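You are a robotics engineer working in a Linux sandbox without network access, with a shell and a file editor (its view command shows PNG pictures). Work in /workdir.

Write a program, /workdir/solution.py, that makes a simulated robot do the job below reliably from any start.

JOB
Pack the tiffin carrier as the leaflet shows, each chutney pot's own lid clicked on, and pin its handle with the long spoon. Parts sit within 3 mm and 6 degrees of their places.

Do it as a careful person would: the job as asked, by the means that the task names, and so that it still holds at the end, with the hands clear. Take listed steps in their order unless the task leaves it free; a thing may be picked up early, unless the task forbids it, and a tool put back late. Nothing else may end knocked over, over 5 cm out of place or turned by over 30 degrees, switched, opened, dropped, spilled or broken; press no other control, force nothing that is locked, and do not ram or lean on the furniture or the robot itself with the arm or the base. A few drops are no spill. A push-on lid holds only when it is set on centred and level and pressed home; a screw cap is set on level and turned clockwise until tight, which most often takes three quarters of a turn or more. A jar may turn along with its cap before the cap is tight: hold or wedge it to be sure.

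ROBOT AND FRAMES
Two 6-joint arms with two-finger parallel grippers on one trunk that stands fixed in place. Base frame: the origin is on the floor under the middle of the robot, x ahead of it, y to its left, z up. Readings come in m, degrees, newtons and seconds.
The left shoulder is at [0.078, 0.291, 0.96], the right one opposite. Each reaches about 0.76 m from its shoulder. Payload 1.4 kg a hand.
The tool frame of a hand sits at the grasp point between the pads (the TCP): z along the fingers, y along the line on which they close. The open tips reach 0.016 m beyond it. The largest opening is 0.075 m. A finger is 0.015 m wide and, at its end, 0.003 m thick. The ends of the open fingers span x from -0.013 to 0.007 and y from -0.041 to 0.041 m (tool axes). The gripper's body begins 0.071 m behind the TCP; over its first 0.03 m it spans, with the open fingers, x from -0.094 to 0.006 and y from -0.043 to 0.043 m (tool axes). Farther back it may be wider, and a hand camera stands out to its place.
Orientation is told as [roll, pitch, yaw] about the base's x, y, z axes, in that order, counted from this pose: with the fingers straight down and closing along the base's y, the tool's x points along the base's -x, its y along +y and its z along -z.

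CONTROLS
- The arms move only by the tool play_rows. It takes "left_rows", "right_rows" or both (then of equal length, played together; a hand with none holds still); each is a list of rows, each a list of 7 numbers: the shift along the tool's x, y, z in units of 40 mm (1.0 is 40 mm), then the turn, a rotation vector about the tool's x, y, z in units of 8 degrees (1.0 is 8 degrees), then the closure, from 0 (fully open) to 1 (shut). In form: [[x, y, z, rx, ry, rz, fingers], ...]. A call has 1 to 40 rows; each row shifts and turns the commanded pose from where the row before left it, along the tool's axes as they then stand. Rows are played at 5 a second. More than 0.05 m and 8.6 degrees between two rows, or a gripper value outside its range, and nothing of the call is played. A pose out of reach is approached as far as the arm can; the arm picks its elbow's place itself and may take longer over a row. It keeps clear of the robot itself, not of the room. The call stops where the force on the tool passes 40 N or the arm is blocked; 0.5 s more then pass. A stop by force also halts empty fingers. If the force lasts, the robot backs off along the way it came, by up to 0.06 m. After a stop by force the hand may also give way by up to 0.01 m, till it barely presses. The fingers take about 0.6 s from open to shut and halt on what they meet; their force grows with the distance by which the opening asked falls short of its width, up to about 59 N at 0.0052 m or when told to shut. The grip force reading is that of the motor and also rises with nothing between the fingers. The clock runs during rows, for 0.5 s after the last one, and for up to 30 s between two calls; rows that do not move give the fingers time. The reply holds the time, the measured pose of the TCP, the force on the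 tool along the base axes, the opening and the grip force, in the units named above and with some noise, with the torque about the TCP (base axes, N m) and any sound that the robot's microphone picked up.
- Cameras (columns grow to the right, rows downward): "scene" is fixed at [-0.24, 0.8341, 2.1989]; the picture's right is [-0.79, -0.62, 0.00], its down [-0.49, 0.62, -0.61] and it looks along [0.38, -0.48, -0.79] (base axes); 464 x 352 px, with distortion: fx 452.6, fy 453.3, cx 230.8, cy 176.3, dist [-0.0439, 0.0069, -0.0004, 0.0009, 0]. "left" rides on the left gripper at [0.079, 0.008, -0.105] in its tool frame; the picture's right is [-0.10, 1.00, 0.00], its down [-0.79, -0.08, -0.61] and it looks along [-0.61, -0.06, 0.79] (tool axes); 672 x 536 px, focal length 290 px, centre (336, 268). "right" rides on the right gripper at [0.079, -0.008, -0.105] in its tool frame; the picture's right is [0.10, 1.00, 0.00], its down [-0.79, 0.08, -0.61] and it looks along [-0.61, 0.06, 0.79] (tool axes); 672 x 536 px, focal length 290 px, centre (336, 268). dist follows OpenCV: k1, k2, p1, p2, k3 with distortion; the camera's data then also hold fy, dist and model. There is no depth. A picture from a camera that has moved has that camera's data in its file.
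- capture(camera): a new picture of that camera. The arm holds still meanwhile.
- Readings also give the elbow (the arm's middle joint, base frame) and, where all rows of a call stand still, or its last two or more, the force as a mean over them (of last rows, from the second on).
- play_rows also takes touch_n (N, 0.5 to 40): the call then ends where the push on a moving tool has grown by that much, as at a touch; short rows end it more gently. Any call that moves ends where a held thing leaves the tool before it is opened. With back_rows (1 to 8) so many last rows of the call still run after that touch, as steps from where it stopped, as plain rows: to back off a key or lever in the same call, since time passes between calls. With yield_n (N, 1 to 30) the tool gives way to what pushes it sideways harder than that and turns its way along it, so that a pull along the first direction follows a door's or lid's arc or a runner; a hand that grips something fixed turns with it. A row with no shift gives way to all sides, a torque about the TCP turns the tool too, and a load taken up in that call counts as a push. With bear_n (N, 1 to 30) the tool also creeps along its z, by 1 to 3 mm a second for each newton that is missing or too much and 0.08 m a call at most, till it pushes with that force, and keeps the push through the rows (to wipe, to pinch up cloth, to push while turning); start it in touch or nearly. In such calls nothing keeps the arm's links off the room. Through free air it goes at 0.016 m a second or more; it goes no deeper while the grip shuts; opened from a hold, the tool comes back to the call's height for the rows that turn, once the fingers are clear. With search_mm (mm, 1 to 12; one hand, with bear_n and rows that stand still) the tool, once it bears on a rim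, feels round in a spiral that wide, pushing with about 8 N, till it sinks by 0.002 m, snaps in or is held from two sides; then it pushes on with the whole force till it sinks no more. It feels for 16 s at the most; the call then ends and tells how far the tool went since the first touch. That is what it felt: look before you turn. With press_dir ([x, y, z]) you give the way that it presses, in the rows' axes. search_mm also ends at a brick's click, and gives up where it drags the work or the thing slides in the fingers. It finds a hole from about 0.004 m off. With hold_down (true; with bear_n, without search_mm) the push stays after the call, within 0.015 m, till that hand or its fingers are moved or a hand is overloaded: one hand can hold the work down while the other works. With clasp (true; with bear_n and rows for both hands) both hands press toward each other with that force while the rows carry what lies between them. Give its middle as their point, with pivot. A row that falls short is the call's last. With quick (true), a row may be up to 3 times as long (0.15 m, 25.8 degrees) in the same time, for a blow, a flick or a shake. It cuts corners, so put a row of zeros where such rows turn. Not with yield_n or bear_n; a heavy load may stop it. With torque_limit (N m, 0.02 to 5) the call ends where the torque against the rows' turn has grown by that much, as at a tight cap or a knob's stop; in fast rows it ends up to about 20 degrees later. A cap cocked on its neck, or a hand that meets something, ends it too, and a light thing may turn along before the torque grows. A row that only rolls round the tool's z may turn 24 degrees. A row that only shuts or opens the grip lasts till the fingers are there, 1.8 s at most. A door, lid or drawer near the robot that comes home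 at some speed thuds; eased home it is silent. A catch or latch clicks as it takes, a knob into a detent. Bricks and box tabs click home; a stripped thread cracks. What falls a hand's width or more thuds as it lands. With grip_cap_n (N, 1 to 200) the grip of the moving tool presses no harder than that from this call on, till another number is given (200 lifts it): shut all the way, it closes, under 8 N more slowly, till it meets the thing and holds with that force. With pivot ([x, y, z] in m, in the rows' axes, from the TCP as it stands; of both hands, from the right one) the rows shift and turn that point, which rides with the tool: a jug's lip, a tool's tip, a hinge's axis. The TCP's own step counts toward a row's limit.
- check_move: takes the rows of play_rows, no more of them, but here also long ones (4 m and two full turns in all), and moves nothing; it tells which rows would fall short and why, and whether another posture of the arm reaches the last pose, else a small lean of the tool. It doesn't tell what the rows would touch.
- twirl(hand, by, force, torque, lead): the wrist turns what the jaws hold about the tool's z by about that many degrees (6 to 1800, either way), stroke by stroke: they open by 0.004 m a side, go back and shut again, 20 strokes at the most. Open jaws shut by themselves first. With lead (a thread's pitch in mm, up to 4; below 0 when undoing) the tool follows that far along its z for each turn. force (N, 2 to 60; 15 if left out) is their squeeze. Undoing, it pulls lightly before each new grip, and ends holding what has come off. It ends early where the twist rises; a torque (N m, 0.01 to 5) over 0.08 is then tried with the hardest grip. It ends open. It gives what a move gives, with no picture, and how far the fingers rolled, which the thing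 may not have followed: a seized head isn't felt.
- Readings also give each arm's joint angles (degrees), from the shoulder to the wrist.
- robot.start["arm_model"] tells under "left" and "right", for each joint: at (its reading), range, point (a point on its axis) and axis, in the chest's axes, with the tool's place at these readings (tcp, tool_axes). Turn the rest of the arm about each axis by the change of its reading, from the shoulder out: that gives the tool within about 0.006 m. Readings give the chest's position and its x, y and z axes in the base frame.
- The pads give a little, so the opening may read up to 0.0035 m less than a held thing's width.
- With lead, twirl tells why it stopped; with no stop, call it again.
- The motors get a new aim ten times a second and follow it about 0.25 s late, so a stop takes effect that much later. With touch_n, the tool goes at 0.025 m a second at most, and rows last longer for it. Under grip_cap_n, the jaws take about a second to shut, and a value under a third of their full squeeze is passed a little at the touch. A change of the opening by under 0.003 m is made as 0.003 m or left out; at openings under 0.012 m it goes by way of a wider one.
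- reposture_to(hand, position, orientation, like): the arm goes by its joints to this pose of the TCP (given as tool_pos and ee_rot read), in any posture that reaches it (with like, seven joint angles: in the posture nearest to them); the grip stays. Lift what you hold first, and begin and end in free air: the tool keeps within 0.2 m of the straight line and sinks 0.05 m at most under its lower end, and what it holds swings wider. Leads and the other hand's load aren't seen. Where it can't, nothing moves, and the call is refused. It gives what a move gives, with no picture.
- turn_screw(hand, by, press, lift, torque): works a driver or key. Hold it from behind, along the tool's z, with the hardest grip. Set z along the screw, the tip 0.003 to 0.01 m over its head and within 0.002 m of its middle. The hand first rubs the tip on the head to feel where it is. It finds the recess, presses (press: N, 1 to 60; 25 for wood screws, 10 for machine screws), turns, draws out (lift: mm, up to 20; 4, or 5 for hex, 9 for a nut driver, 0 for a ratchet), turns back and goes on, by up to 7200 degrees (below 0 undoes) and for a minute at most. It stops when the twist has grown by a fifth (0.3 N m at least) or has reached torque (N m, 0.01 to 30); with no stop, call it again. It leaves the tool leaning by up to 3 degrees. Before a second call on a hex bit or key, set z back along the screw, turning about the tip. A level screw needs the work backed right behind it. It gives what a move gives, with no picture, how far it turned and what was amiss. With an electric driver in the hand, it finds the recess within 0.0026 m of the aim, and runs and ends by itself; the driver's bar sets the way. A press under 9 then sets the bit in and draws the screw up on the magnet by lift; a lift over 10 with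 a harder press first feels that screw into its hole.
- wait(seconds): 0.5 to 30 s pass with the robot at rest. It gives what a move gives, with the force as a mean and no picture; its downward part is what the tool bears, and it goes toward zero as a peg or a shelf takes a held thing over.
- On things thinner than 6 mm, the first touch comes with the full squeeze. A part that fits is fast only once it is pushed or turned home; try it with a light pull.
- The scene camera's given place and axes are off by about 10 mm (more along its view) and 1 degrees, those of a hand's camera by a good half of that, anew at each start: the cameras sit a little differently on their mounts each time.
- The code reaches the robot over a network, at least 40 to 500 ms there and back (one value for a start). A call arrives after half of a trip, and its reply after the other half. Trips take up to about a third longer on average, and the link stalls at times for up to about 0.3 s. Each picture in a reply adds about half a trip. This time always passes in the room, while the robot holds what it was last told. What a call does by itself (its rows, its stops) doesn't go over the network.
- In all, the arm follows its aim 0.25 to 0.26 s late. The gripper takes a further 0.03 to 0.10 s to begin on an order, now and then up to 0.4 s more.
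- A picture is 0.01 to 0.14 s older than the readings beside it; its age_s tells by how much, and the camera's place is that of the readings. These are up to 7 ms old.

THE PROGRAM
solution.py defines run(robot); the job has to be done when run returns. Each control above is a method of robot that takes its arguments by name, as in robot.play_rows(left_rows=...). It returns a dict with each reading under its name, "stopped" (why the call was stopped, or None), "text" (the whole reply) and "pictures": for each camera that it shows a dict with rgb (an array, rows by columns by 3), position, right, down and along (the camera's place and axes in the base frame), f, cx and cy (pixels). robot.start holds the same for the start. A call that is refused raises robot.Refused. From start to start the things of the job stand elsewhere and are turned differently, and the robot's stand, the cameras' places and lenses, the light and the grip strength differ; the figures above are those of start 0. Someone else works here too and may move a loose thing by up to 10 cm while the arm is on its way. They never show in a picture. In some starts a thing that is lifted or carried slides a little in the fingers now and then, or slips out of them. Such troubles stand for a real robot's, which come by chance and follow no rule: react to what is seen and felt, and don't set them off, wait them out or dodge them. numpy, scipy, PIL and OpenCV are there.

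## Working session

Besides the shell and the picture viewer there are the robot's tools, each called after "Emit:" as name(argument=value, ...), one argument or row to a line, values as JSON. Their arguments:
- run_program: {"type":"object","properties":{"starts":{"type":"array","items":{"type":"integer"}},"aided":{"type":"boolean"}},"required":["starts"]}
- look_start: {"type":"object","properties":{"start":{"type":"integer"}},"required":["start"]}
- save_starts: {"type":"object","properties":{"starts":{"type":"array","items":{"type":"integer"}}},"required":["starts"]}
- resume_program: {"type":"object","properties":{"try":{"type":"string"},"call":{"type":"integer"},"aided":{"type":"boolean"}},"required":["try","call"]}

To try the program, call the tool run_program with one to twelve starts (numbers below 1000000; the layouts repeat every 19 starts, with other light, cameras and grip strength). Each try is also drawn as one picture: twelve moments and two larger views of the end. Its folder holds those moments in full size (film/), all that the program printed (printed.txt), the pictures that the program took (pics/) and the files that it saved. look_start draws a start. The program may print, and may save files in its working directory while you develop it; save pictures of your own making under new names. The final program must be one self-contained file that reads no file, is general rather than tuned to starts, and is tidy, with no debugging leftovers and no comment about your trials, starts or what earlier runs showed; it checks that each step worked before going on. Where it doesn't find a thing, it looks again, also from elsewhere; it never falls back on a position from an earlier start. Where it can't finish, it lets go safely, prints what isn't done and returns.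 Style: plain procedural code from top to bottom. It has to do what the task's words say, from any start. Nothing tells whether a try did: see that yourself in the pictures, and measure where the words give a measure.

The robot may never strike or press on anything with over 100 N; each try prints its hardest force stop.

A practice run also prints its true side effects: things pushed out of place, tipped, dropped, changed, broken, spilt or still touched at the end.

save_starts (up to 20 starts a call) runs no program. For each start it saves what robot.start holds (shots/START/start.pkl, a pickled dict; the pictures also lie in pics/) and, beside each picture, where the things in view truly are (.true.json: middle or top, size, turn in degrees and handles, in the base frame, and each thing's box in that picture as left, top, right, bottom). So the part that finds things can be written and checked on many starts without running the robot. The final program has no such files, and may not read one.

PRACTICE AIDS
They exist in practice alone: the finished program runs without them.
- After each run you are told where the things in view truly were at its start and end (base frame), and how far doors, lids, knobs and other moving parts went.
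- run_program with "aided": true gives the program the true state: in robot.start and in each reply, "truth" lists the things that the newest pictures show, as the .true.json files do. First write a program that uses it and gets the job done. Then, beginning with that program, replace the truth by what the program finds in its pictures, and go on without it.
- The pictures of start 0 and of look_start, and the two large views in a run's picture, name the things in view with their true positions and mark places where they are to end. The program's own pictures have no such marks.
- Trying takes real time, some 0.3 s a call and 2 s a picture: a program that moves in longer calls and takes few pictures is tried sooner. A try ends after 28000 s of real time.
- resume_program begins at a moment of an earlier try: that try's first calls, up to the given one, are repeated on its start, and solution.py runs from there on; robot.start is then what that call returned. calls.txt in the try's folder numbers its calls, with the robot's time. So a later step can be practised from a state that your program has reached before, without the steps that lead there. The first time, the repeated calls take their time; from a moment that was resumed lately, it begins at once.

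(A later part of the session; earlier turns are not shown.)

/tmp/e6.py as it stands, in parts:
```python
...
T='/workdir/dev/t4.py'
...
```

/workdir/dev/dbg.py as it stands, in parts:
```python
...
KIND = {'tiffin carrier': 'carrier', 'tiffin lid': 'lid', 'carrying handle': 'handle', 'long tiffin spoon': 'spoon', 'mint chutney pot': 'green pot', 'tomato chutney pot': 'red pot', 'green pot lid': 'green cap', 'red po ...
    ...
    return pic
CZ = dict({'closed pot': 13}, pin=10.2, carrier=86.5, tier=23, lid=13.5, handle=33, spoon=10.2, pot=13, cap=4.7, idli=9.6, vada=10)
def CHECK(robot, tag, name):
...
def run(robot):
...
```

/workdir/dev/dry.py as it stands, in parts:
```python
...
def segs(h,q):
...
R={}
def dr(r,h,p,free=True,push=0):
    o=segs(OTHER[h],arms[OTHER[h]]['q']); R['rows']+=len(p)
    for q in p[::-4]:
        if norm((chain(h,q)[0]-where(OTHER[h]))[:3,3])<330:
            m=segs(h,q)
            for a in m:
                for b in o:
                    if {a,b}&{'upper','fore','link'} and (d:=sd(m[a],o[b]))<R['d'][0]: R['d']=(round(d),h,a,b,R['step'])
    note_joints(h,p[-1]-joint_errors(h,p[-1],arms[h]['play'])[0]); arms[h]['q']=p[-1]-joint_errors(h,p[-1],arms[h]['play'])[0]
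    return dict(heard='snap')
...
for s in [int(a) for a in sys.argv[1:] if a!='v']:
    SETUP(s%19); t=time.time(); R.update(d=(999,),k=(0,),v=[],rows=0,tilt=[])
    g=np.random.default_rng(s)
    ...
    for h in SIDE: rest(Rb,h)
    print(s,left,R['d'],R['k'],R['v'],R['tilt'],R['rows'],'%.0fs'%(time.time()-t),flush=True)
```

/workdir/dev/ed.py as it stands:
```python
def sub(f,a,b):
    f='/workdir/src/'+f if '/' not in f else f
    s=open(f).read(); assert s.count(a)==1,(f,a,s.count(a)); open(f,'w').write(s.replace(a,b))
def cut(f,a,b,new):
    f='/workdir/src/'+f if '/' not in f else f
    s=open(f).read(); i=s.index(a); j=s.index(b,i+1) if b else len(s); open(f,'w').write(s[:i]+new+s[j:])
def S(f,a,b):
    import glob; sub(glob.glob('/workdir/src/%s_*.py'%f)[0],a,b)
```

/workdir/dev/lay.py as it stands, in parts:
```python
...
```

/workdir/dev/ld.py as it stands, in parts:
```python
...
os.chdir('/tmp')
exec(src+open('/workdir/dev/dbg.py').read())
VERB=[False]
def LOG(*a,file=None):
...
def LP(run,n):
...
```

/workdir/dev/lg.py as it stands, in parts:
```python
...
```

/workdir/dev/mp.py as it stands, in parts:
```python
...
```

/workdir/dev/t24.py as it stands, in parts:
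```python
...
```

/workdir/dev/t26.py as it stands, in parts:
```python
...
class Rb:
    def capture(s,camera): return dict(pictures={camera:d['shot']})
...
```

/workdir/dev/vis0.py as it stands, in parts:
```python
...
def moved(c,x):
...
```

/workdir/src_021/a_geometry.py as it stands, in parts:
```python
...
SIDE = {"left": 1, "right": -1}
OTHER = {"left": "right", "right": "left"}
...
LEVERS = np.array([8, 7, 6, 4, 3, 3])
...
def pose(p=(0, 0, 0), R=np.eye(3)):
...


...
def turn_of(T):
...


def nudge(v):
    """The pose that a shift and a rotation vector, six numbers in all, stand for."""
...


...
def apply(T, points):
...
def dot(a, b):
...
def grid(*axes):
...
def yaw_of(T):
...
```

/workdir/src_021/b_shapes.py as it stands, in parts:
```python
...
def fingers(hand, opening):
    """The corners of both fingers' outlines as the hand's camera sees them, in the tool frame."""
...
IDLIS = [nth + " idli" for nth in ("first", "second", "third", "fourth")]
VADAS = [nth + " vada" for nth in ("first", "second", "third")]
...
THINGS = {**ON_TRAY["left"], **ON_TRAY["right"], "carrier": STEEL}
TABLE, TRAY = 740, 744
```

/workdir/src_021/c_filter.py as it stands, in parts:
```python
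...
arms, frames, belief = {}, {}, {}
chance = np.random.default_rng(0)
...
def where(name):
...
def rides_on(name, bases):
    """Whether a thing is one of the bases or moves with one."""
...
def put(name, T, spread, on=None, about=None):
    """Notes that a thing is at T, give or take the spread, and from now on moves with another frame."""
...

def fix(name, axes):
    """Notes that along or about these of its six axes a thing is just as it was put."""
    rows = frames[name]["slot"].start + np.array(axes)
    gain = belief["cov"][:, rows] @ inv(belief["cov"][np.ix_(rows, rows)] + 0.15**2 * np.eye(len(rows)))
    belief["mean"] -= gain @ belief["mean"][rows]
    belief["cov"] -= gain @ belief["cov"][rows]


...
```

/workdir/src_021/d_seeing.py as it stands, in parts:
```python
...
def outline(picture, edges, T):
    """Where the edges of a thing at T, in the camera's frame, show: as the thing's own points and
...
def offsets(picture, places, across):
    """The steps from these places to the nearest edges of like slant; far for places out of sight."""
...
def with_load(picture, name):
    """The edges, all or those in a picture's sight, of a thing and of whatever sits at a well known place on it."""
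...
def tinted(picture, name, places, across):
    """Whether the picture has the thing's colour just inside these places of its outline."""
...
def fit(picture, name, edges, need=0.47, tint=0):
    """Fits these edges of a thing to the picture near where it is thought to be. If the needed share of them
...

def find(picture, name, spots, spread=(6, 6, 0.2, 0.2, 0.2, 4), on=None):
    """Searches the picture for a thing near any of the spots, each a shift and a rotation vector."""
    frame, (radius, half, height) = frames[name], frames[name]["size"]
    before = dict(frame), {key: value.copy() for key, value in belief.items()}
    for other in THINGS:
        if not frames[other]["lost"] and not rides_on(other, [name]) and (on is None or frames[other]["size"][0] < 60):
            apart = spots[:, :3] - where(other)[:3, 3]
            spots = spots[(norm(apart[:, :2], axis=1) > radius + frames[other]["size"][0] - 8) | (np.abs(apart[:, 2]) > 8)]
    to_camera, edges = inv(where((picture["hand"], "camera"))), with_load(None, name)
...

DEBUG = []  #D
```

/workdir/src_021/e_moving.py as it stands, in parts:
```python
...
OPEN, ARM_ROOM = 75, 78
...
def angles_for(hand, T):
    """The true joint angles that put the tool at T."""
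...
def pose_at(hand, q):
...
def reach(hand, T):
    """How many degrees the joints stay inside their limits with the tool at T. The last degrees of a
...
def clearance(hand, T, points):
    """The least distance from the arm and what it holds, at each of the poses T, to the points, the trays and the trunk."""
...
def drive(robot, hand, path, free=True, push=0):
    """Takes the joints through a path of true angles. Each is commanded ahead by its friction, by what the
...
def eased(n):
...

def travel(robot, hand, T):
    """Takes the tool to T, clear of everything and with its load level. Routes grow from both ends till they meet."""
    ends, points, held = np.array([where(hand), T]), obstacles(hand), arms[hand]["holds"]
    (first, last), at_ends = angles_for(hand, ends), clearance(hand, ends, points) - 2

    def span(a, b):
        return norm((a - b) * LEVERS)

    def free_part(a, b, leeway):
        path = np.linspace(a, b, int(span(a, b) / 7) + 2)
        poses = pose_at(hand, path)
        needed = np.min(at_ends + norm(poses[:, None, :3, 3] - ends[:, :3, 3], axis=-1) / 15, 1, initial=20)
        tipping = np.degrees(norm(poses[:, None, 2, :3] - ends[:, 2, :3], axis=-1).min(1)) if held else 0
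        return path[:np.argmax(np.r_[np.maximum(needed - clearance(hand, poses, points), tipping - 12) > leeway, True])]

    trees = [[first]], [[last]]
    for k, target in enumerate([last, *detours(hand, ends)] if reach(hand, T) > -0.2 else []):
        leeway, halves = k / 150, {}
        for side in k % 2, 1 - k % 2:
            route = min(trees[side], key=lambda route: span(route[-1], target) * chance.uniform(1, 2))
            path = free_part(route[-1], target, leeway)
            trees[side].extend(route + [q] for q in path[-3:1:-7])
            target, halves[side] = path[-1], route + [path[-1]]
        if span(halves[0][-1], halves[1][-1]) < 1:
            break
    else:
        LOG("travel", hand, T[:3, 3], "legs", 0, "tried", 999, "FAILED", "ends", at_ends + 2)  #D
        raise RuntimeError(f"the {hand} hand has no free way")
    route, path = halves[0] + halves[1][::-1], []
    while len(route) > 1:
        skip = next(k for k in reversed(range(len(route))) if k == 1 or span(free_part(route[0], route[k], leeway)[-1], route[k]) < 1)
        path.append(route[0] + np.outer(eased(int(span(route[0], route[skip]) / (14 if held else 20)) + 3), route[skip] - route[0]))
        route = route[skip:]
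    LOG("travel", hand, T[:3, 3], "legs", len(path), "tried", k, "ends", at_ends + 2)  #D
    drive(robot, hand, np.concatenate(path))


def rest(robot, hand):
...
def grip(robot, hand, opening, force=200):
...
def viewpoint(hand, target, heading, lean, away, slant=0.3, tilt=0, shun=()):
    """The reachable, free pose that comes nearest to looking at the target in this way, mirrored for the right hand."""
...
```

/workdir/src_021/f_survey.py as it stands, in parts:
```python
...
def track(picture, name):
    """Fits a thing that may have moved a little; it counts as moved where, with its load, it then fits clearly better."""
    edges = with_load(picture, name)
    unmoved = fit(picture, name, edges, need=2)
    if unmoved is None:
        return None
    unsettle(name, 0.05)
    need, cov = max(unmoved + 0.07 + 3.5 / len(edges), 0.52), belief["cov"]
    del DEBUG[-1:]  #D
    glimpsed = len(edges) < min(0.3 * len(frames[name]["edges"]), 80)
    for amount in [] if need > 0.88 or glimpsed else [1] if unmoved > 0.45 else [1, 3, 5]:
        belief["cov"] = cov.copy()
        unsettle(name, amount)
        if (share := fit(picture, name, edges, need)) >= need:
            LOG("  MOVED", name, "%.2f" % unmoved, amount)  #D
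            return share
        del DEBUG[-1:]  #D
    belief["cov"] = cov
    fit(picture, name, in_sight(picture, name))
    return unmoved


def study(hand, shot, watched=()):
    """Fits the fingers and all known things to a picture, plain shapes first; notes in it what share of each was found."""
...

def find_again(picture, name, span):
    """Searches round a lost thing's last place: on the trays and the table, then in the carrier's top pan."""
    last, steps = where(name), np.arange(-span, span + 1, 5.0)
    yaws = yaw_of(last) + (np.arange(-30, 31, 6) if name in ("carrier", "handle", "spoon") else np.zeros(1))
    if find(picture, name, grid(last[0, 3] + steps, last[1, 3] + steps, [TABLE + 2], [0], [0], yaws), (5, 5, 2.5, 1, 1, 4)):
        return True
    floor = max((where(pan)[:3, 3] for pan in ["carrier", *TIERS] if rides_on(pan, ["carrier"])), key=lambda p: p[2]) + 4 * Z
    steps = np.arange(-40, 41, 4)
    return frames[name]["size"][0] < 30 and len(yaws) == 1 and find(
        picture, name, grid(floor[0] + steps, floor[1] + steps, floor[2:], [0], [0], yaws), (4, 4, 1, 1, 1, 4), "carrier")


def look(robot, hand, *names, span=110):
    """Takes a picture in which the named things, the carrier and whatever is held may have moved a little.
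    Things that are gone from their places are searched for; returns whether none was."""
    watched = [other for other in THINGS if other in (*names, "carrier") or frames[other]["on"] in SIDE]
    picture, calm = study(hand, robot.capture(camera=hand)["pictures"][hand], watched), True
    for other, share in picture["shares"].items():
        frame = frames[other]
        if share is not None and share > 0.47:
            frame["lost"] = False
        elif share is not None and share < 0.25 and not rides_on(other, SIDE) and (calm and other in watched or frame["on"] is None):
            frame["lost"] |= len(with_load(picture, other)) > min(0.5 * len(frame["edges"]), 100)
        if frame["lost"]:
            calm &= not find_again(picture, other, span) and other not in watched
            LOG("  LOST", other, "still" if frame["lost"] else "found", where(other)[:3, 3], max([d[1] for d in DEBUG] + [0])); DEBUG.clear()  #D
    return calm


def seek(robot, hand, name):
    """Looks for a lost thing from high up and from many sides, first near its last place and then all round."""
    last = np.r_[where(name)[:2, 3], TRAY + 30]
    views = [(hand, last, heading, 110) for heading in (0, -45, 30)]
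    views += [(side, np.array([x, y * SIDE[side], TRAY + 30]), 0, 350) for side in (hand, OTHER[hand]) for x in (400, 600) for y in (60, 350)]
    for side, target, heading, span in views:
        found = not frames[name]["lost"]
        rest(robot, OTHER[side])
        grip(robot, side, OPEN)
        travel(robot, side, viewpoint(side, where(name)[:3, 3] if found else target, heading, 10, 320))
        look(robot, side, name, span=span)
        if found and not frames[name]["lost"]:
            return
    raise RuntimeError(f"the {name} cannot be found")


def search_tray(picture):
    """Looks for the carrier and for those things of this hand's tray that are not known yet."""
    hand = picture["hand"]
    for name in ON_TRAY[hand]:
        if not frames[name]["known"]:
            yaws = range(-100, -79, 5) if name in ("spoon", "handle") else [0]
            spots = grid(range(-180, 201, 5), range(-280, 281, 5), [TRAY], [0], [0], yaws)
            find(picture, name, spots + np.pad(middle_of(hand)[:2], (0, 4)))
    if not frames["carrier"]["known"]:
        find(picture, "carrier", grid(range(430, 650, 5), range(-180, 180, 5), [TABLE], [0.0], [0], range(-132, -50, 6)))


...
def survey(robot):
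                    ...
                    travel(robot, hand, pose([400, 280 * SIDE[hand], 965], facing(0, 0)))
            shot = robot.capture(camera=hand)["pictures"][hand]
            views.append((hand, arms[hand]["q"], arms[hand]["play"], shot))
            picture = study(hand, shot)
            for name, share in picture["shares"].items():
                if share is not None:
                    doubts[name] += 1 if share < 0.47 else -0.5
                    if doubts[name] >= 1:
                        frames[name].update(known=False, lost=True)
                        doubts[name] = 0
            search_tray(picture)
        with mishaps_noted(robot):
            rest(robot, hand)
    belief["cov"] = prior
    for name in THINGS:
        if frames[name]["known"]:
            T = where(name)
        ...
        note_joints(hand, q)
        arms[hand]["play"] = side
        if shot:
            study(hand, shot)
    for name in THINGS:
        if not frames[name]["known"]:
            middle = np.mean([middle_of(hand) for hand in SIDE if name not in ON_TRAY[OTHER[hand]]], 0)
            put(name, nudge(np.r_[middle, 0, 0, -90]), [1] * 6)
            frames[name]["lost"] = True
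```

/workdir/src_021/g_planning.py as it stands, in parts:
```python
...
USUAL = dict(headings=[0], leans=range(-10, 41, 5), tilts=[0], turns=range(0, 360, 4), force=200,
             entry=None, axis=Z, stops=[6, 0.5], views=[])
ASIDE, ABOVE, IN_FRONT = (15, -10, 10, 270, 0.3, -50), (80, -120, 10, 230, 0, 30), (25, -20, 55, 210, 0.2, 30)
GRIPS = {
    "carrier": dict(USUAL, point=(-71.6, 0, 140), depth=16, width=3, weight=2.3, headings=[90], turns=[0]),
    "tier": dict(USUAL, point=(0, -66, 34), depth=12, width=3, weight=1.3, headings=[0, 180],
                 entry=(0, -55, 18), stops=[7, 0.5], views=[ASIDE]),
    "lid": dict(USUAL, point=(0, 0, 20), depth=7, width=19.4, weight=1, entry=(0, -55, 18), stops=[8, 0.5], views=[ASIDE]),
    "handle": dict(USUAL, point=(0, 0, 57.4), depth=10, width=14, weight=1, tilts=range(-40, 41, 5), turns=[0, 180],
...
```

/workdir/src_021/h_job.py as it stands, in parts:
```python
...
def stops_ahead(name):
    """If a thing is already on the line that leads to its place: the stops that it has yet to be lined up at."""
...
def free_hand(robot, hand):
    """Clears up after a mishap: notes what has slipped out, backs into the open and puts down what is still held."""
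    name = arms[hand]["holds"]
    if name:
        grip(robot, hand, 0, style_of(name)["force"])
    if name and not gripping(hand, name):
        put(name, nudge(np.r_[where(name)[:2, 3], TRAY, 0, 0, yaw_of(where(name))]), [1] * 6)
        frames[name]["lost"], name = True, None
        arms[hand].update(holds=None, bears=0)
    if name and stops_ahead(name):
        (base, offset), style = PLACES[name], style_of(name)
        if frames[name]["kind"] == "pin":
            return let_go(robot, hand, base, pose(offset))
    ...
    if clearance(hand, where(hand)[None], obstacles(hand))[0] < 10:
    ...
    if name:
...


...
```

```bash
cd /workdir/dev; python3 t23.py 020 021 2>&1 | tail -30 | cut -c1-200; python3 t24.py 020 021 2>&1 | tail -20 | cut -c1-200; grep -h "grip plan .* idli\|grip plan .* vada\|grip plan .* pot" ../runs/021_start48/log.txt | cut -c1-140
```

```text
name tiltY n | lean tx ty | est err xyz | shift xy | final err xy | op ;; sd
('first idli', 0) 7 [ 0.7 -0.1 -0.1  0.2 -0.4  0.6  0.1 -0.2  0.3 -0.7 49.4] [0.6 0.4 0.7 0.5 0.3 0.8 0.3]
('first idli', 5) 13 [-5.   0.   4.7  0.5 -0.1  0.6  0.  -1.3  0.9 -0.4 51.7] [0.8 0.8 0.8 0.9 0.8 0.8 1. ]
('first idli', 10) 7 [ 2.9  0.1  9.8  0.3 -0.4 -0.1 -0.3 -3.1  0.3 -1.6 51.2] [0.5 0.5 0.6 0.5 1.1 0.5 1.1]
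('first vada', -5) 7 [ 7.1 -0.  -5.1  0.9 -0.1  0.7 -0.4  0.8  0.7 -0.4 56.7] [0.7 0.8 1.3 0.7 0.5 0.9 1. ]
('first vada', 0) 17 [ 5.9  0.1 -0.1  0.7  0.   0.7 -0.4  0.1  0.4  0.1 56.3] [0.8 0.6 0.5 0.6 0.5 0.9 0.9]
('fourth idli', -10) 8 [ 30.    0.1 -10.    0.2  -0.6  -0.2  -0.3   2.3  -0.1   0.2  49.5] [0.7 0.9 0.4 0.5 0.5 0.8 1.2]
('fourth idli', -5) 12 [29.2 -0.1 -5.1 -0.  -1.1 -0.3 -0.3  1.3 -0.4 -1.  49.1] [0.7 0.8 0.4 0.5 0.7 1.  0.9]
('green pot', 0) 21 [ 6.  -0.   0.1  0.3  0.3  0.5  0.1  0.1  0.4  0.4 54.5] [0.6 0.6 0.5 0.3 0.3 0.6 0.8]
('red pot', 0) 22 [27.3  0.   0.2  0.9  0.4  0.2 -0.2  0.1  0.7  0.5 54.4] [0.8 0.6 0.4 0.5 0.3 0.8 0.6]
('second idli', 0) 6 [ 5.   0.   0.1 -0.4 -0.2  0.3 -0.1 -0.2 -0.3 -0.3 48.9] [0.8 0.4 0.5 0.7 0.9 1.4 0.6]
('second idli', 5) 17 [ 5.   0.   5.   0.   0.1  0.1  0.1 -1.1  0.3  0.  49.6] [0.8 0.8 0.6 0.4 0.5 0.8 0.6]
('second idli', 10) 1 [30.   0.1  9.8 -1.6  0.3 -0.4 -0.2 -2.2 -1.8 -0.1 50. ] [0. 0. 0. 0. 0. 0. 0.]
('second vada', 0) 17 [35.  -0.   0.   0.4  0.2 -0.3 -0.2 -0.1  0.2 -0.  58.2] [0.8 0.4 0.4 0.4 0.6 1.  0.7]
('second vada', 5) 6 [34.2  0.1  5.   0.5  0.1 -0.5 -0.1 -0.9  0.1  0.3 56.9] [0.7 0.6 0.6 0.8 0.5 1.1 0.7]
('third idli', -5) 1 [ 0.  -0.1 -5.1  1.2 -0.2  0.8  0.   0.   1.4 -0.6 49.1] [0. 0. 0. 0. 0. 0. 0.]
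('third idli', 0) 4 [-2.5  0.  -0.1 -0.  -0.1  0.9  0.2 -0.1  0.3 -0.1 49.2] [0.6 0.3 0.8 0.3 0.2 0.6 0.6]
('third idli', 5) 14 [35.  -0.   5.   0.5 -0.1 -0.3 -0.1 -1.1  0.4 -0.3 50.6] [0.9 0.5 0.7 0.5 0.5 0.9 1. ]
('third idli', 10) 5 [31.   0.1 10.  -0.  -0.3 -0.6  0.4 -2.2  0.4 -0.7 51. ] [0.6 0.8 0.3 0.3 0.6 0.6 0.7]
('third vada', 0) 21 [34.3  0.  -0.   0.4 -0.2 -0.3 -0.1 -0.   0.3 -0.3 58.5] [0.7 0.6 0.5 0.6 0.3 0.9 0.7]
fiid 20 bias [-0.03  0.14 -0.41] sd [0.48 0.48 0.14] max 1.4
seid 20 bias [-0.11  0.17 -0.25] sd [0.66 0.54 0.11] max 1.6
thid 20 bias [ 0.09 -0.14 -0.05] sd [0.42 0.58 0.11] max 1.5
foid 20 bias [ 0.04 -0.25 -0.15] sd [0.63 0.36 0.11] max 2.2
fiti 20 bias [-0.17 -0.13 -0.1 ] sd [0.23 0.41 0.05] max 1.0
repo 20 bias [-0.02 -0.02  0.15] sd [0.43 0.39 0.09] max 1.2
grpo 20 bias [-0.27  0.04  0.12] sd [0.44 0.45 0.09] max 1.1
reca 8 bias [-0.09  0.05 -0.16] sd [0.28 0.39 0.22] max 0.6
grca 20 bias [-0.26  0.1  -0.09] sd [0.45 0.46 0.17] max 1.2
seti 20 bias [ 0.02 -0.09 -0.17] sd [0.33 0.35 0.07] max 1.0
fiva 20 bias [ 0.06 -0.32  0.24] sd [0.38 0.5  0.12] max 1.2
seva 19 bias [ 0.34 -0.24  0.27] sd [0.53 0.59 0.11] max 1.5
thva 19 bias [ 0.01 -0.45  0.48] sd [0.44 0.47 0.1 ] max 1.2
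lid 19 bias [-0.27 -0.05 -0.47] sd [0.46 0.46 0.12] max 1.4
han 19 bias [-0.34 -0.26 -0.41] sd [0.62 0.33 0.13] max 1.7
spo 18 bias [ 0.63 -0.13  0.12] sd [0.61 0.96 0.28] max 2.2
60 grip plan first idli right style/gap,spare x2 [ 0.   0.   0.  25.  34.6  3.5 15.3]
86 grip plan second idli right style/gap,spare x2 [ 0.   5.   0.  22.8 31.2  3.4 12.7]
113 grip plan third idli right style/gap,spare x2 [ 0.  35.   0.  34.  42.1  3.9 37.5]
143 grip plan fourth idli right style/gap,spare x2 [ 0.  30.   0.  31.4 50.2  2.1 45.8]
172 grip plan second idli right style/gap,spare x2 [ 0.   5.   0.  -0.3 22.5  3.2 12.4]
205 grip plan fourth idli right style/gap,spare x2 [ 0.  35.   0.  -3.2 32.8  1.9 57. ]
213 grip plan fourth idli right style/gap,spare x2 [ 0.  35.   0.  -3.  32.8  1.7 55.6]
252 grip plan red pot left style/gap,spare x2 [ 0.  25.   0.  25.4 42.7  9.2 37.8]
278 grip plan green pot left style/gap,spare x2 [ 0.   5.   0.  26.2 14.5 10.7 21.5]
419 grip plan first vada right style/gap,spare x2 [ 0.   5.   0.  28.2 17.1  4.1 12. ]
428 grip plan first vada right style/gap,spare x2 [ 0.   5.   0.  33.3 41.9  4.1 11.7]
457 grip plan second vada right style/gap,spare x2 [ 0.  40.   0.  31.7 58.   6.2 15.5]
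487 grip plan second vada right style/gap,spare x2 [ 0.  40.   0.   4.1 10.6  6.2 15.2]
508 grip plan third vada right style/gap,spare x2 [ 0.  30.   0.  32.3 50.4  6.4 30.3]
```

```bash
cd /workdir/dev; cat > /tmp/e1.py <<'EOF'
import sys; sys.path.insert(0,'/workdir/dev')
from ed import *
# shallow re-grips
S('g','''USUAL = dict(headings=[0], leans=range(-10, 41, 5), tilts=[0], turns=range(0, 360, 4), force=200,
             entry=None, axis=Z, stops=[6, 0.5], views=[])
''','''USUAL = dict(headings=[0], leans=range(-10, 41, 5), tilts=[0], turns=range(0, 360, 4), force=200,
             entry=None, axis=Z, stops=[6, 0.5], slopes=[0], views=[])
SLIGHT = [0, -5, 5, -10, 10]
''')
S('g','''# but the last, where it is let go. The other hand watches that from "views": a distance along the axis and a viewpoint.
''','''# but the last, where it is let go at one of the "slopes". The other hand watches that from "views": a distance along
# the axis and a viewpoint. A "packed" thing is nearly in place and is gripped again only to be shifted a little.
''')
S('g','''    "pin": dict(USUAL, point=(87.3, 0, 12), depth=7, width=31, weight=0.2, headings=[0, 180], turns=[0],
                axis=X, stops=[10, 0], views=[IN_FRONT]),
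''','''    "packed spoon": dict(USUAL, point=(87.3, 0, 12), depth=7, width=31, weight=0.2, headings=[0, 180], turns=[0],
                         axis=X, stops=[10, 0], views=[IN_FRONT]),
''')
S('g','''force=3.5, stops=[7]),
''','''force=3.5, stops=[7], slopes=SLIGHT),
    "packed idli": dict(USUAL, point=(0, 0, 9.6), depth=-1, width=45.5, weight=0.1, force=3.5, stops=[1], tilts=SLIGHT),
''')
S('g','''force=3.5, stops=[5]),
''','''force=3.5, stops=[5], slopes=SLIGHT),
    "packed vada": dict(USUAL, point=(0, 0, 10), depth=0, width=52, weight=0.1, force=3.5, stops=[1], tilts=SLIGHT),
''')
S('g','''    """The poses in its goal's frame at which a thing may be let go, and the trouble of each with each hold.
    Food may be let go tilted a little to the side, which makes room for the fingers."""
''','''    """The poses in its goal's frame at which a thing may be let go, and the trouble of each with each hold."""
''')
S('g','np.outer([0, -5, 5, -10, 10] if name in IDLIS + VADAS else [0], np.cross','np.outer(style["slopes"], np.cross')
S('g','''    g1 = DEV['gaps']  #D
''','''    taking += 3 * (where(name) @ turns)[:, 2, 1]**2 * (len(turns) > 2)
    g1 = DEV['gaps']  #D
''')
S('g','leaving[best].min()) > 3:','leaving[best].min()) > 2.2:')
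S('h','frames[name]["kind"] == "pin":','frames[name]["kind"].startswith("packed"):')
S('h','''    if name == "spoon":
        frames[name]["kind"] = "pin" if frames[name]["on"] else "spoon"
''','''    if "packed " + (kind := name.split()[-1]) in GRIPS:
        frames[name]["kind"] = "packed " + kind
        if not (frames[name]["on"] and stops_ahead(name)):
            frames[name]["kind"] = kind
''')
S('h','''    if frames[name]["on"] is None:
        frames[name]["home"] = where(name)
''','''    frames[name].setdefault("home", where(name))
''')
# floor for the gripper's body
S('e','''    """The least distance from the fingers, gripper, camera and wrist, at each of the poses T, to the points."""''',
'''    """The least distance from the fingers, gripper, camera and wrist, at each of the poses T, to the points,
    and from the gripper and camera to the height of the trays' rims."""''')
S('e','''    return np.concatenate(gaps)
''','''    lowest = apply(T, [[-94, -60, -50], [-94, 60, -50], [100, 0, -105]])[..., 2].min(1)
    return np.minimum(np.concatenate(gaps), lowest - RIM)
''')
S('e','z - TRAY - 10,','z - RIM,')
S('b','TABLE, TRAY = 740, 744','TABLE, TRAY, RIM = 740, 744, 754')
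# routes
S('e','''        tipping = np.degrees(norm(poses[:, None, 2, :3] - ends[:, 2, :3], axis=-1).min(1)) if held else 0
''','''        tipping = np.degrees(norm(poses[:, None, 2, :3] - ups, axis=-1).sum(1) - norm(ups[1] - ups[0])) / 2 if held else 0
''')
S('e','''    (first, last), at_ends = angles_for(hand, ends), clearance(hand, ends, points) - 2
''','''    (first, last), at_ends, ups = angles_for(hand, ends), clearance(hand, ends, points) - 2, ends[:, 2, :3]
''')
EOF
python3 /tmp/e1.py; cat t27.py | head -30; python3 t27.py 2>&1 | tail; grep -h "travel" ../runs/021_*/log.txt | awk '{for(i=1;i<=NF;i++) if($i=="legs") print $(i+1)}' | sort | uniq -c
```

```text
import pickle,glob,sys,numpy as np,re
for run in sorted(sum([glob.glob('/workdir/runs/%s_*'%r) for r in sys.argv[1:]],[])):
    try: R=pickle.load(open(run+'/rec.pkl','rb'))
    except Exception: continue
    for (n0,_,a),(n,aim,r) in zip(R,R[1:]):
        if 'left the tool' in r['text']:
            h='right' if 'right hand' in r['stopped'] else 'left'
            print(run[-11:],n,h,'from',a[h+'_tool_pos'],'at',r[h+'_tool_pos'],'op',a[h+'_opening'],r[h+'_opening'],'dt %.1f'%(r['clock']-a['clock']),r.get('heard'))
    757 1
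    308 2
    134 3
     34 4
      3 5
      1 6
```

```bash
cd /workdir/dev; cat > /tmp/e2.py <<'EOF'
import sys; sys.path.insert(0,'/workdir/dev')
from ed import *
sub('/workdir/dev/dry.py',"""    o=segs(OTHER[h]""","""    if arms[h]['holds'] and len(p)>8:
        P=(pose_at(h,p)@inv(where(h))@where(arms[h]['holds']))[:,:3,3]; k=arms[h]['holds'].split()[-1][:3]; R['z'][k]=max(R['z'].get(k,0),int(P[:,2].max()-740)); R['x']=min(R['x'],int(P[:,0].min()-where('carrier')[0,3])) if k!='car' else R['x']
    o=segs(OTHER[h]""")
sub('/workdir/dev/dry.py',"R.update(d=(999,)","R.update(z={},x=0,d=(999,)")
sub('/workdir/dev/dry.py',"R['v'],R['tilt']","R['z'],R['x'],R['tilt']")
EOF
python3 /tmp/e2.py; python3 t27.py 020 021; (python3 dry.py 1 5 10 > /tmp/d1.txt & python3 dry.py 2 12 17 > /tmp/d2.txt; wait); cat /tmp/d1.txt /tmp/d2.txt
```

```text
020_start25 587 right from [0.3858, -0.3351, 0.7678] at [0.3873, -0.3352, 0.8056] op 0.0109 0.0 dt 2.2 None
021_start39 445 right from [0.5316, -0.3778, 0.8003] at [0.4597, -0.1232, 0.9692] op 0.0496 0.0228 dt 8.6 thud
021_start39 480 right from [0.4725, -0.124, 0.7659] at [0.4805, -0.1221, 0.7679] op 0.0467 0.0394 dt 2.2 None
021_start40 73 right from [0.4507, -0.2464, 0.7992] at [0.4264, -0.2069, 0.9108] op 0.0432 0.0134 dt 9.7 thud
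021_start43 402 right from [0.46, -0.2506, 0.797] at [0.4616, -0.252, 0.7997] op 0.0502 0.0074 dt 2.8 None
021_start43 475 right from [0.5326, -0.3731, 0.7889] at [0.4457, -0.088, 1.0382] op 0.049 0.0291 dt 7.5 thud
1 [] (135, 'left', 'link', 'fing', 'first tier') (229, 'first idli') {'car': 70, 'idl': 277, 'tie': 257, 'pot': 193, 'cap': 298, 'vad': 325, 'lid': 290, 'han': 237, 'spo': 148} -117 [5, 6, 5, 5] 3395 44s
5 [] (142, 'left', 'link', 'fing', 'first tier') (170, 'first tier') {'car': 70, 'idl': 247, 'tie': 321, 'pot': 185, 'cap': 256, 'vad': 265, 'lid': 234, 'han': 266, 'spo': 148} -140 [5, 5, 5, 5] 3521 41s
10 [] (136, 'left', 'link', 'fing', 'first tier') (100, 'second tier') {'car': 70, 'idl': 267, 'tie': 227, 'pot': 213, 'cap': 282, 'vad': 246, 'lid': 291, 'han': 327, 'spo': 148} -134 [10, 0, 5, 5] 3433 37s
2 [] (145, 'left', 'link', 'fing', 'first tier') (256, 'first idli') {'car': 70, 'idl': 248, 'tie': 246, 'pot': 227, 'cap': 318, 'vad': 362, 'lid': 261, 'han': 229, 'spo': 148} -89 [5, 5, 5, 5] 3400 46s
12 [] (140, 'right', 'link', 'fing', 'spoon') (282, 'first tier') {'car': 70, 'idl': 259, 'tie': 264, 'pot': 171, 'cap': 316, 'vad': 356, 'lid': 278, 'han': 222, 'spo': 148} -174 [5, 5, 5, 5] 3556 42s
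17 [] (158, 'left', 'link', 'fing', 'first tier') (38, 'lid') {'car': 70, 'idl': 397, 'tie': 226, 'pot': 247, 'cap': 188, 'vad': 206, 'lid': 243, 'han': 254, 'spo': 148} -139 [5, 5, 5, 5] 3346 28s
```

```bash
cd /workdir/dev; cat > /tmp/e3.py <<'EOF'
import sys; sys.path.insert(0,'/workdir/dev')
from ed import *
S('e','''    route, path = halves[0] + halves[1][::-1], []
    while len(route) > 1:
        skip = next(k for k in reversed(range(len(route))) if k == 1 or span(free_part(route[0], route[k], leeway)[-1], route[k]) < 1)
        path.append(route[0] + np.outer(eased(int(span(route[0], route[skip]) / (14 if held else 20)) + 3), route[skip] - route[0]))
        route = route[skip:]
    LOG("travel", hand, T[:3, 3], "legs", len(path), "tried", k, "ends", at_ends + 2)  #D
    drive(robot, hand, np.concatenate(path))
''','''    route = tightened(hand, halves[0] + halves[1][::-1], lambda a, b: span(free_part(a, b, leeway)[-1], b) < 1)
    legs = [a + np.outer(eased(int(span(a, b) / (14 if held else 20)) + 3), b - a) for a, b in zip(route, route[1:])]
    LOG("travel", hand, T[:3, 3], "legs", len(legs), "tried", k, "ends", at_ends + 2)  #D
    drive(robot, hand, np.concatenate(legs))
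''')
S('e','''    def span(a, b):
        return norm((a - b) * LEVERS)

''','')
S('e','''def travel(robot, hand, T):
''','''def span(a, b):
    """About how far the hand goes between two postures."""
    return norm((a - b) * LEVERS, axis=-1)


def tightened(hand, route, is_free):
    """The route without needless corners. With a load, the rest are drawn in, down and away from the table's edge."""
    kept, load = [0], inv(where(hand)) @ where(arms[hand]["holds"] or hand)
    while (at := kept[-1]) < len(route) - 1:
        kept.append(next(k for k in reversed(range(len(route))) if k == at + 1 or is_free(route[at], route[k])))
    route = np.array(route)[kept]

    def cost(route):
        x, _, z = (pose_at(hand, route) @ load)[:, :3, 3].T
        return span(route[1:], route[:-1]).sum() + 3 * z.max() - 3 * x.min()

    for k in chance.integers(1, len(route) - 1, 150) if len(route) > 2 and arms[hand]["holds"] else []:
        other, sides = route.copy(), route[[k - 1, k + 1]]
        other[k] += chance.random() * (chance.random(2) @ (sides - route[k]) / 3 + chance.normal(0, 20, 6) / LEVERS)
        if cost(other) < cost(route) - 3 and reach(hand, pose_at(hand, other[k])) > 2 and all(is_free(other[k], q) for q in sides):
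            route = other
    return route


def travel(robot, hand, T):
''')
EOF
python3 /tmp/e3.py; (python3 dry.py 1 5 10 > /tmp/d1.txt & python3 dry.py 2 12 17 > /tmp/d2.txt; wait); cat /tmp/d1.txt /tmp/d2.txt
```

```text
Traceback (most recent call last):
  File "/workdir/dev/dry.py", line 41, in <module>
    left=pack(Rb,{"carrier": (None, C), **{name: (base, pose(offset)) for name, (base, offset) in PLACES.items()}})
  File "<string>", line 1365, in pack
  File "<string>", line 1323, in do_step
  File "<string>", line 1185, in place
  File "<string>", line 781, in travel
  File "<string>", line 751, in tightened
  File "<string>", line 751, in <genexpr>
  File "<string>", line 781, in <lambda>
IndexError: index -1 is out of bounds for axis 0 with size 0
Traceback (most recent call last):
  File "/workdir/dev/dry.py", line 41, in <module>
    left=pack(Rb,{"carrier": (None, C), **{name: (base, pose(offset)) for name, (base, offset) in PLACES.items()}})
  File "<string>", line 1365, in pack
  File "<string>", line 1323, in do_step
  File "<string>", line 1185, in place
  File "<string>", line 781, in travel
  File "<string>", line 751, in tightened
  File "<string>", line 751, in <genexpr>
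  File "<string>", line 781, in <lambda>
IndexError: index -1 is out of bounds for axis 0 with size 0
```

```bash
cd /workdir/dev; cat > /tmp/e4.py <<'EOF'
import sys; sys.path.insert(0,'/workdir/dev')
from ed import *
S('e','is_free(other[k], q) for q in sides','is_free(q, other[k]) for q in sides')
S('e','''        poses = pose_at(hand, path)
''','''        poses = pose_at(hand, path[1:])
''')
S('e','return path[:np.argmax(','return path[:1 + np.argmax(')
EOF
python3 /tmp/e4.py; (python3 dry.py 1 5 10 > /tmp/d1.txt & python3 dry.py 2 12 17 > /tmp/d2.txt; wait); cat /tmp/d1.txt /tmp/d2.txt
```

```text
1 [] (134, 'left', 'fing', 'link', 'spoon') (229, 'first idli') {'car': 70, 'idl': 200, 'tie': 223, 'pot': 166, 'cap': 171, 'vad': 196, 'lid': 217, 'han': 211, 'spo': 148} -101 [5, 6, 5, 5] 3112 73s
5 [] (142, 'left', 'link', 'fing', 'first tier') (166, 'first idli') {'car': 70, 'idl': 180, 'tie': 235, 'pot': 157, 'cap': 150, 'vad': 206, 'lid': 209, 'han': 211, 'spo': 148} -87 [5, 5, 5, 5] 3205 75s
10 [] (132, 'left', 'j4', 'fore', 'spoon') (122, 'first tier') {'car': 70, 'idl': 214, 'tie': 205, 'pot': 148, 'cap': 167, 'vad': 189, 'lid': 213, 'han': 211, 'spo': 148} -80 [10, 0, 5, 5] 3116 77s
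2 [] (145, 'left', 'link', 'fing', 'first tier') (256, 'first idli') {'car': 70, 'idl': 159, 'tie': 212, 'pot': 138, 'cap': 180, 'vad': 181, 'lid': 204, 'han': 210, 'spo': 148} -91 [5, 5, 5, 5] 3176 74s
12 [] (140, 'right', 'link', 'fing', 'spoon') (120, 'first idli') {'car': 70, 'idl': 174, 'tie': 203, 'pot': 133, 'cap': 183, 'vad': 171, 'lid': 195, 'han': 210, 'spo': 148} -78 [5, 5, 5, 5] 3241 71s
17 [] (158, 'left', 'link', 'fing', 'first tier') (126, 'first tier') {'car': 70, 'idl': 190, 'tie': 209, 'pot': 140, 'cap': 193, 'vad': 192, 'lid': 202, 'han': 211, 'spo': 148} -85 [5, 5, 5, 5] 3129 75s
```

```bash
cd /workdir; cd dev; python3 lg.py 021_start39 445 500 'seva' | cut -c1-200 | head -60; cat t13.py | head -30
```

```text
445 !! stopped in row 27 (right hand): the held thing left the tool; the commanded pose is now the measured one ['heard: thud', 'stopped in row 27 (right hand): the held thing left the tool; the comma
445 MISHAP stopped in row 27 (right hand): the held thing left the tool; the commanded pose is now the measured one 
445 STEP second vada 2 
446 grip right 0.0 3.5 -> 0.0 0.1 
447 grip right 75.0 200 -> 75.0 0.1 
447 travel right [408.9 -120.5 968.2] legs 1 tried 0 ends [49.6 38.2] 
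449 pic 146 right seva:0.24:2.1:2
449 LOST second vada still [460.4 -120.5 744.] 0.4 
450 grip right 75.0 200 -> 75.0 0.0 
450 travel right [424. -156.9 968.2] legs 1 tried 0 ends [37.3 50.] 
452 MOVED second vada 0.2 3 
452 pic 147 right seva:0.66:1.7:12
453 grip right 75.0 200 -> 75.0 0.1 
453 travel right [453.0 -115.6 943.4] legs 1 tried 0 ends [50. 36.9] 
455 pic 148 right seva:0.48:1.4:3
455 STEP second vada 3 
455 grip plan second vada right style/gap,spare x2 [0. 35. 0. 19.1 56.4 6. 15.1] 
456 grip right 70.0 200 -> 70.0 0.1 
456 travel right [466.9 -134.5 839.1] legs 2 tried 6 ends [37.8 14.5] 
458 pic 149 right seva:0.46:2.1:5
461 pic 150 right seva:0.49:2.7:5
463 settle right 2 [-0.7 0.3 0.3] [-0.1 0.1 0.0] 
464 grip right 0.0 3.5 -> 47.4 6.3 
466 MOVED second vada 0.3 3 
466 pic 151 right seva:0.64:3.6:33
466 in hand second vada [-26.8 0.3 -36.1] [0.3 1.5 -0.5] 
466 release second vada [-4. -11. -112.] 4.3 [] 
466 travel right [391.6 15.6 869.5] legs 2 tried 2 ends [25.0 14.0] 
469 pic 152 right seva:0.43:1.3:10
469 CHECK top seva NOTRUTH mine(-26.5 -5.3 155.1) 
471 MOVED second vada 0.3 3 
471 pic 153 right seva:0.57:1.7:41
473 MISHAP something is in the right hand's way 
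473 STEP second vada 4 
474 grip right 0.0 3.5 -> 47.3 5.2 
475 release second vada [0. 0. -12.] 0.0 [] 
475 travel right [463.4 -132.3 789.6] legs 4 tried 26 ends [15.0 16.1] 
478 MOVED second vada 0.3 1 
478 pic 154 right seva:0.56:1.5:15
478 CHECK top seva true(139.1 37.2 40.0 t33) mine(138.2 46.7 65.7 t3.1) 
480 !! stopped in row 7 (right hand): the held thing left the tool; the commanded pose is now the measured one ['stopped in row 7 (right hand): the held thing left the tool; the commanded pose is now 
480 MISHAP stopped in row 7 (right hand): the held thing left the tool; the commanded pose is now the measured one 
480 STEP second vada 5 
481 grip right 0.0 3.5 -> 36.7 7.0 
483 grip right 75.0 200 -> 74.8 0.1 
483 travel right [438.3 -123.8 968.2] legs 2 tried 11 ends [10.5 33.9] 
486 pic 155 right seva:0.21:2.5:3
486 LOST second vada still [489.8 -123.8 744.] 0.4 
487 grip right 75.0 200 -> 74.8 0.0 
487 travel right [453.4 -160.2 968.2] legs 1 tried 0 ends [30.4 50.] 
489 pic 156 right seva:0.26:1.5:2
489 LOST second vada still [489.8 -123.8 744.] 0.4 
490 grip right 75.0 200 -> 74.8 0.1 
490 travel right [445.2 -98.0 968.2] legs 1 tried 0 ends [50. 33.6] 
492 pic 157 right seva:0.17:2.0:3
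492 LOST second vada still [489.8 -123.8 744.] 0.5 
493 grip right 75.0 200 -> 74.8 0.1 
493 travel right [348.4 -60. 968.2] legs 1 tried 0 ends [32.2 50.] 
495 pic 158 right seva:0.22:2.0:2
495 LOST second vada still [489.8 -123.8 744.] 0.4 
from mp import mp
from ld import *
import sys
# t13.py name point R k cols run:n,n run:n ...
def crop(run,m,name,pt,R,k,draw=True):
    d=LP(run,m); h=d['hand']; pic=study(h,d['shot'],[n for n in THINGS if frames[n]['on'] in SIDE or n in(name,'carrier')])
    u=project(pic,apply(inv(where((h,'camera')))@where(name),[pt]))[0]; u=np.clip([671-u[0],535-u[1]],R,[672-R,536-R]).astype(int)
    a=DRAW(pic,d['shot']['rgb'],k); a=a[(u[1]-R)*k:(u[1]+R)*k,(u[0]-R)*k:(u[0]+R)*k].copy(); cv2.putText(a,'%s %d %s'%(run[9:],m,h),(3,14),0,0.5,(0,255,255)); return a
if __name__=='__main__':
    A=sys.argv; mp([crop(s.split(':')[0],int(n),A[1],eval(A[2]),int(A[3]),int(A[4])) for s in A[6:] for n in s.split(':')[1].split(',')],int(A[5]))
```

```bash
cd /workdir/dev; cat > /tmp/e5.py <<'EOF'
import sys; sys.path.insert(0,'/workdir/dev')
from ed import *
cut('d_seeing.py','def find(picture','DEBUG = []','''def vacant(name, spots):
    """Those spots, each a shift and a rotation vector, at which no other thing of about this one's size is."""
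    radius = frames[name]["size"][0]
    for other in THINGS:
        room = radius + frames[other]["size"][0] - 8
        if not frames[other]["lost"] and not rides_on(other, [name]) and abs(frames[other]["size"][0] - radius) < 30:
            spots = spots[norm((spots[:, :3] - where(other)[:3, 3]) / [room, room, 16], axis=1) > 1]
    return spots


def likeness(picture, camera, name, spots, blur=4.5):
    """How well a thing at each of the spots matches the edges and colours of a picture taken from this pose."""
    edges = with_load(None, name)
    edges, scores = edges[::1 + (len(edges) + len(frames[name]["edges"])) // 100], np.zeros(len(spots))
    for first in range(0, len(spots), 2000):
        tried = inv(camera) @ nudge(spots[first:first + 2000])
        _, _, places, across = outline(picture, edges, tried)
        steps = offsets(picture, places, across) * tried[:, 2:3, 3:].clip(100) / picture["f"] / blur
        scores[first:first + 2000] = (tinted(picture, name, places - blur / 2 * across, across) / (1 + dot(steps, steps))).mean(1)
    return scores


def find(picture, name, spots, spread=(6, 6, 0.2, 0.2, 0.2, 4), need=0.7):
    """Searches the picture for a thing near any of the spots."""
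    frame, spots = frames[name], vacant(name, spots)
    before = dict(frame), {key: value.copy() for key, value in belief.items()}
    scores = likeness(picture, where((picture["hand"], "camera")), name, spots)
    need, best = 0.55 if len(frame["edges"]) > 300 else need, None
    for _ in range(min(8, len(spots))):
        spot = spots[np.argmax(scores)]
        scores[norm(spots - spot, axis=1) < 15 + frame["size"][1] / 3] = 0
        put(name, nudge(spot), spread)
        share = fit(picture, name, with_load(picture, name), need=2, tint=0.4) or 0
        if share > need:
            need, best = share, spot
    if best is not None:
        packed = name != "carrier" and not frames["carrier"]["lost"] and norm(best[:2] - where("carrier")[:2, 3]) < 60
        put(name, nudge(best), spread, "carrier" if packed else None)
        if fit(picture, name, with_load(picture, name), need - 0.05) >= need - 0.05:
            return True
    frame.update(before[0])
    belief.update(before[1])
    return False


''')
S('c','''def fix(name, axes):''','''def forget(name):
    frames[name].update(known=False, lost=True)


def fix(name, axes):''')
S('f','''    for amount in [] if need > 0.88 or glimpsed else [1] if unmoved > 0.45 else [1, 3, 5]:
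''','''    nearby = unmoved > 0.45 or frames[name]["on"] in SIDE and frames[name]["size"][2] < 30
    for amount in [] if need > 0.88 or glimpsed else [1] if nearby else [1, 3, 5]:
''')
cut('f_survey.py','def find_again(','def look(','''def find_again(picture, name):
    """Searches the trays and the table round the last place of a thing that was moved."""
    last, steps = where(name), np.arange(-110, 111, 5.0)
    yaws = yaw_of(last) + np.arange(-30, 31, 6) if frames[name]["size"][1] else [0]
    return find(picture, name, grid(last[0, 3] + steps, last[1, 3] + steps, [TABLE + 2], [0], [0], yaws), (5, 5, 2.5, 1, 1, 4))


''')
S('f','def look(robot, hand, *names, span=110):','def look(robot, hand, *names):')
S('f','find_again(picture, other, span)','find_again(picture, other)')
cut('f_survey.py','def seek(','def search_tray(','''def likely_spots(views, name, x, y):
    """The spots, level or not, at which several views agree on a thing: round this place of the table, or on the carrier."""
    radius, half, _ = frames[name]["size"]
    tilt, yaw, count = 500 / (radius + half), yaw_of(where(name)) if half else 0, 80000 if half else 20000
    top = max(where(other)[2, 3] for other in THINGS if rides_on(other, ["carrier"]))
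    spots = np.r_[[x, y, TABLE + 9, 0, 0, yaw] + chance.uniform(-1, 1, (count, 6)) * [140, 140, 15, tilt, tilt, 85 * (half > 0)],
                  [*where("carrier")[:2, 3], top + 15, 0, 0, yaw] + chance.uniform(-1, 1, (8000, 6)) * [50, 50, 35, tilt, tilt, 20 * (half > 0)]]
    for blur in 6, 5, 4, 3, 2.5, 2, 2, 1.5:
        spots = vacant(name, spots)
        best = spots[np.argsort(-sum(likeness(*view, name, spots, blur) for view in views))[:int(8 * blur**2)]]
        spots = np.concatenate([best, *(best + chance.normal(0, blur / 10, (15, len(best), 6)) * [5, 5, 5, tilt, tilt, tilt * (half > 0)])])
    return best


def seek(robot, hand, name):
    """Looks for a lost thing from several sides, first round its last place and then all over the table."""
    regions = [(side, x, y * SIDE[side]) for side in (hand, OTHER[hand]) for y in (100, 370) for x in (400, 600)]
    tilt = 120 / sum(frames[name]["size"][:2])
    for side, x, y in [(hand, *where(name)[:2, 3]), *regions]:
        rest(robot, OTHER[side])
        grip(robot, side, OPEN)
        views = []
        for heading in chance.normal([45, -70, 0, -35], 8):
            travel(robot, side, viewpoint(side, [x, y, TRAY + 30], heading, 10, 310))
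            picture = study(side, robot.capture(camera=side)["pictures"][side], ["carrier"])
            views.append((picture, where((side, "camera"))))
            if len(views) > 2 and find(picture, name, likely_spots(views, name, x, y), (2, 2, 2, tilt, tilt, 2), 0.6):
                LOG("  SOUGHT", name, where(name)[:3, 3], turn_of(where(name)), frames[name]["on"], DEBUG[-1]); DEBUG.clear()  #D
                CHECK(None, "found", name)  #D
                return
    raise RuntimeError(f"the {name} cannot be found")


''')
S('f','frames[name].update(known=False, lost=True)','forget(name)')
S('f','''            frames[name]["lost"] = True
''','''            forget(name)
''')
S('h','''        frames[name]["lost"] = True
        raise''','''        forget(name)
        raise''')
S('h','''        frames[name]["lost"], name = True, None
        arms[hand].update(holds=None, bears=0)
''','''        forget(name)
        arms[hand].update(holds=None, bears=0)
        name = None
''')
sub('/workdir/dev/dbg.py',"CZ = dict({'closed pot': 13}, pin=10.2,","CZ = dict({'closed pot': 13, 'packed spoon': 10.2, 'packed idli': 9.6, 'packed vada': 10}, pin=10.2,")
EOF
python3 /tmp/e5.py; cat > t29.py <<'EOF'
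from ld import *
import sys,ld,time
# t29.py run name n,n,n [absent] : joint search on saved pictures
def JS(run,name,ns,off=(0,0),absent=False):
    views=[]
    for n in ns:
        d=LP(run,n); T0=where(name)
        if not absent: forget(name)
        pic=study(d['hand'],d['shot'],['carrier']); views.append((pic,where((d['hand'],'camera'))))
    if absent:
        u=T0[:3,3]; v0=ld.vacant; ld.vacant=lambda n,s: v0(n,s[norm(s[:,:3]-u,axis=1)>20+sum(frames[name]['size'][:2])]); forget(name)
    t=time.time(); sp=likely_spots(views,name,*(T0[:2,3]+off)); DEBUG.clear(); tilt=120/sum(frames[name]['size'][:2])
    ok=find(pic,name,sp,(2,2,2,tilt,tilt,2),0.6); T=where(name) if ok else nudge(sp[0]); c=(T@pose(CZ[frames[name]['kind']]*Z))[:3,3]
    if absent: ld.vacant=v0
    tr=min([q for q in d['truth'] if KIND.get(q['name'],'?').split()[-1]==name.split()[-1]],key=lambda q:norm(np.array(q['centre'])*1000-c),default=None)
    print(run[9:],name,ok,max(x[1] for x in DEBUG) if DEBUG else None,np.array([likeness(*v,name,sp[:1],1.5)[0] for v in views]),'moved',(T-T0)[:3,3].round(),'tilt %.0f'%np.degrees(np.arccos(T[2,2])),'true',tr and tr['tilt'],'%.1fs'%(time.time()-t),flush=True)
if __name__=='__main__': JS(sys.argv[1],sys.argv[2],[int(n) for n in sys.argv[3].split(',')],absent='absent' in sys.argv)
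EOF
python3 t29.py 021_start39 "second vada" 146,147,148; python3 t29.py 021_start39 "second vada" 155,156,157
```

```text
39 second vada True 0.79 [0.82 0.8  0.85] moved [-4.  1.  9.] tilt 30 true 27 1.3s
39 second vada True 0.64 [0.86 0.82 0.62] moved [-16.   3.   8.] tilt 45 true 40 1.3s
```

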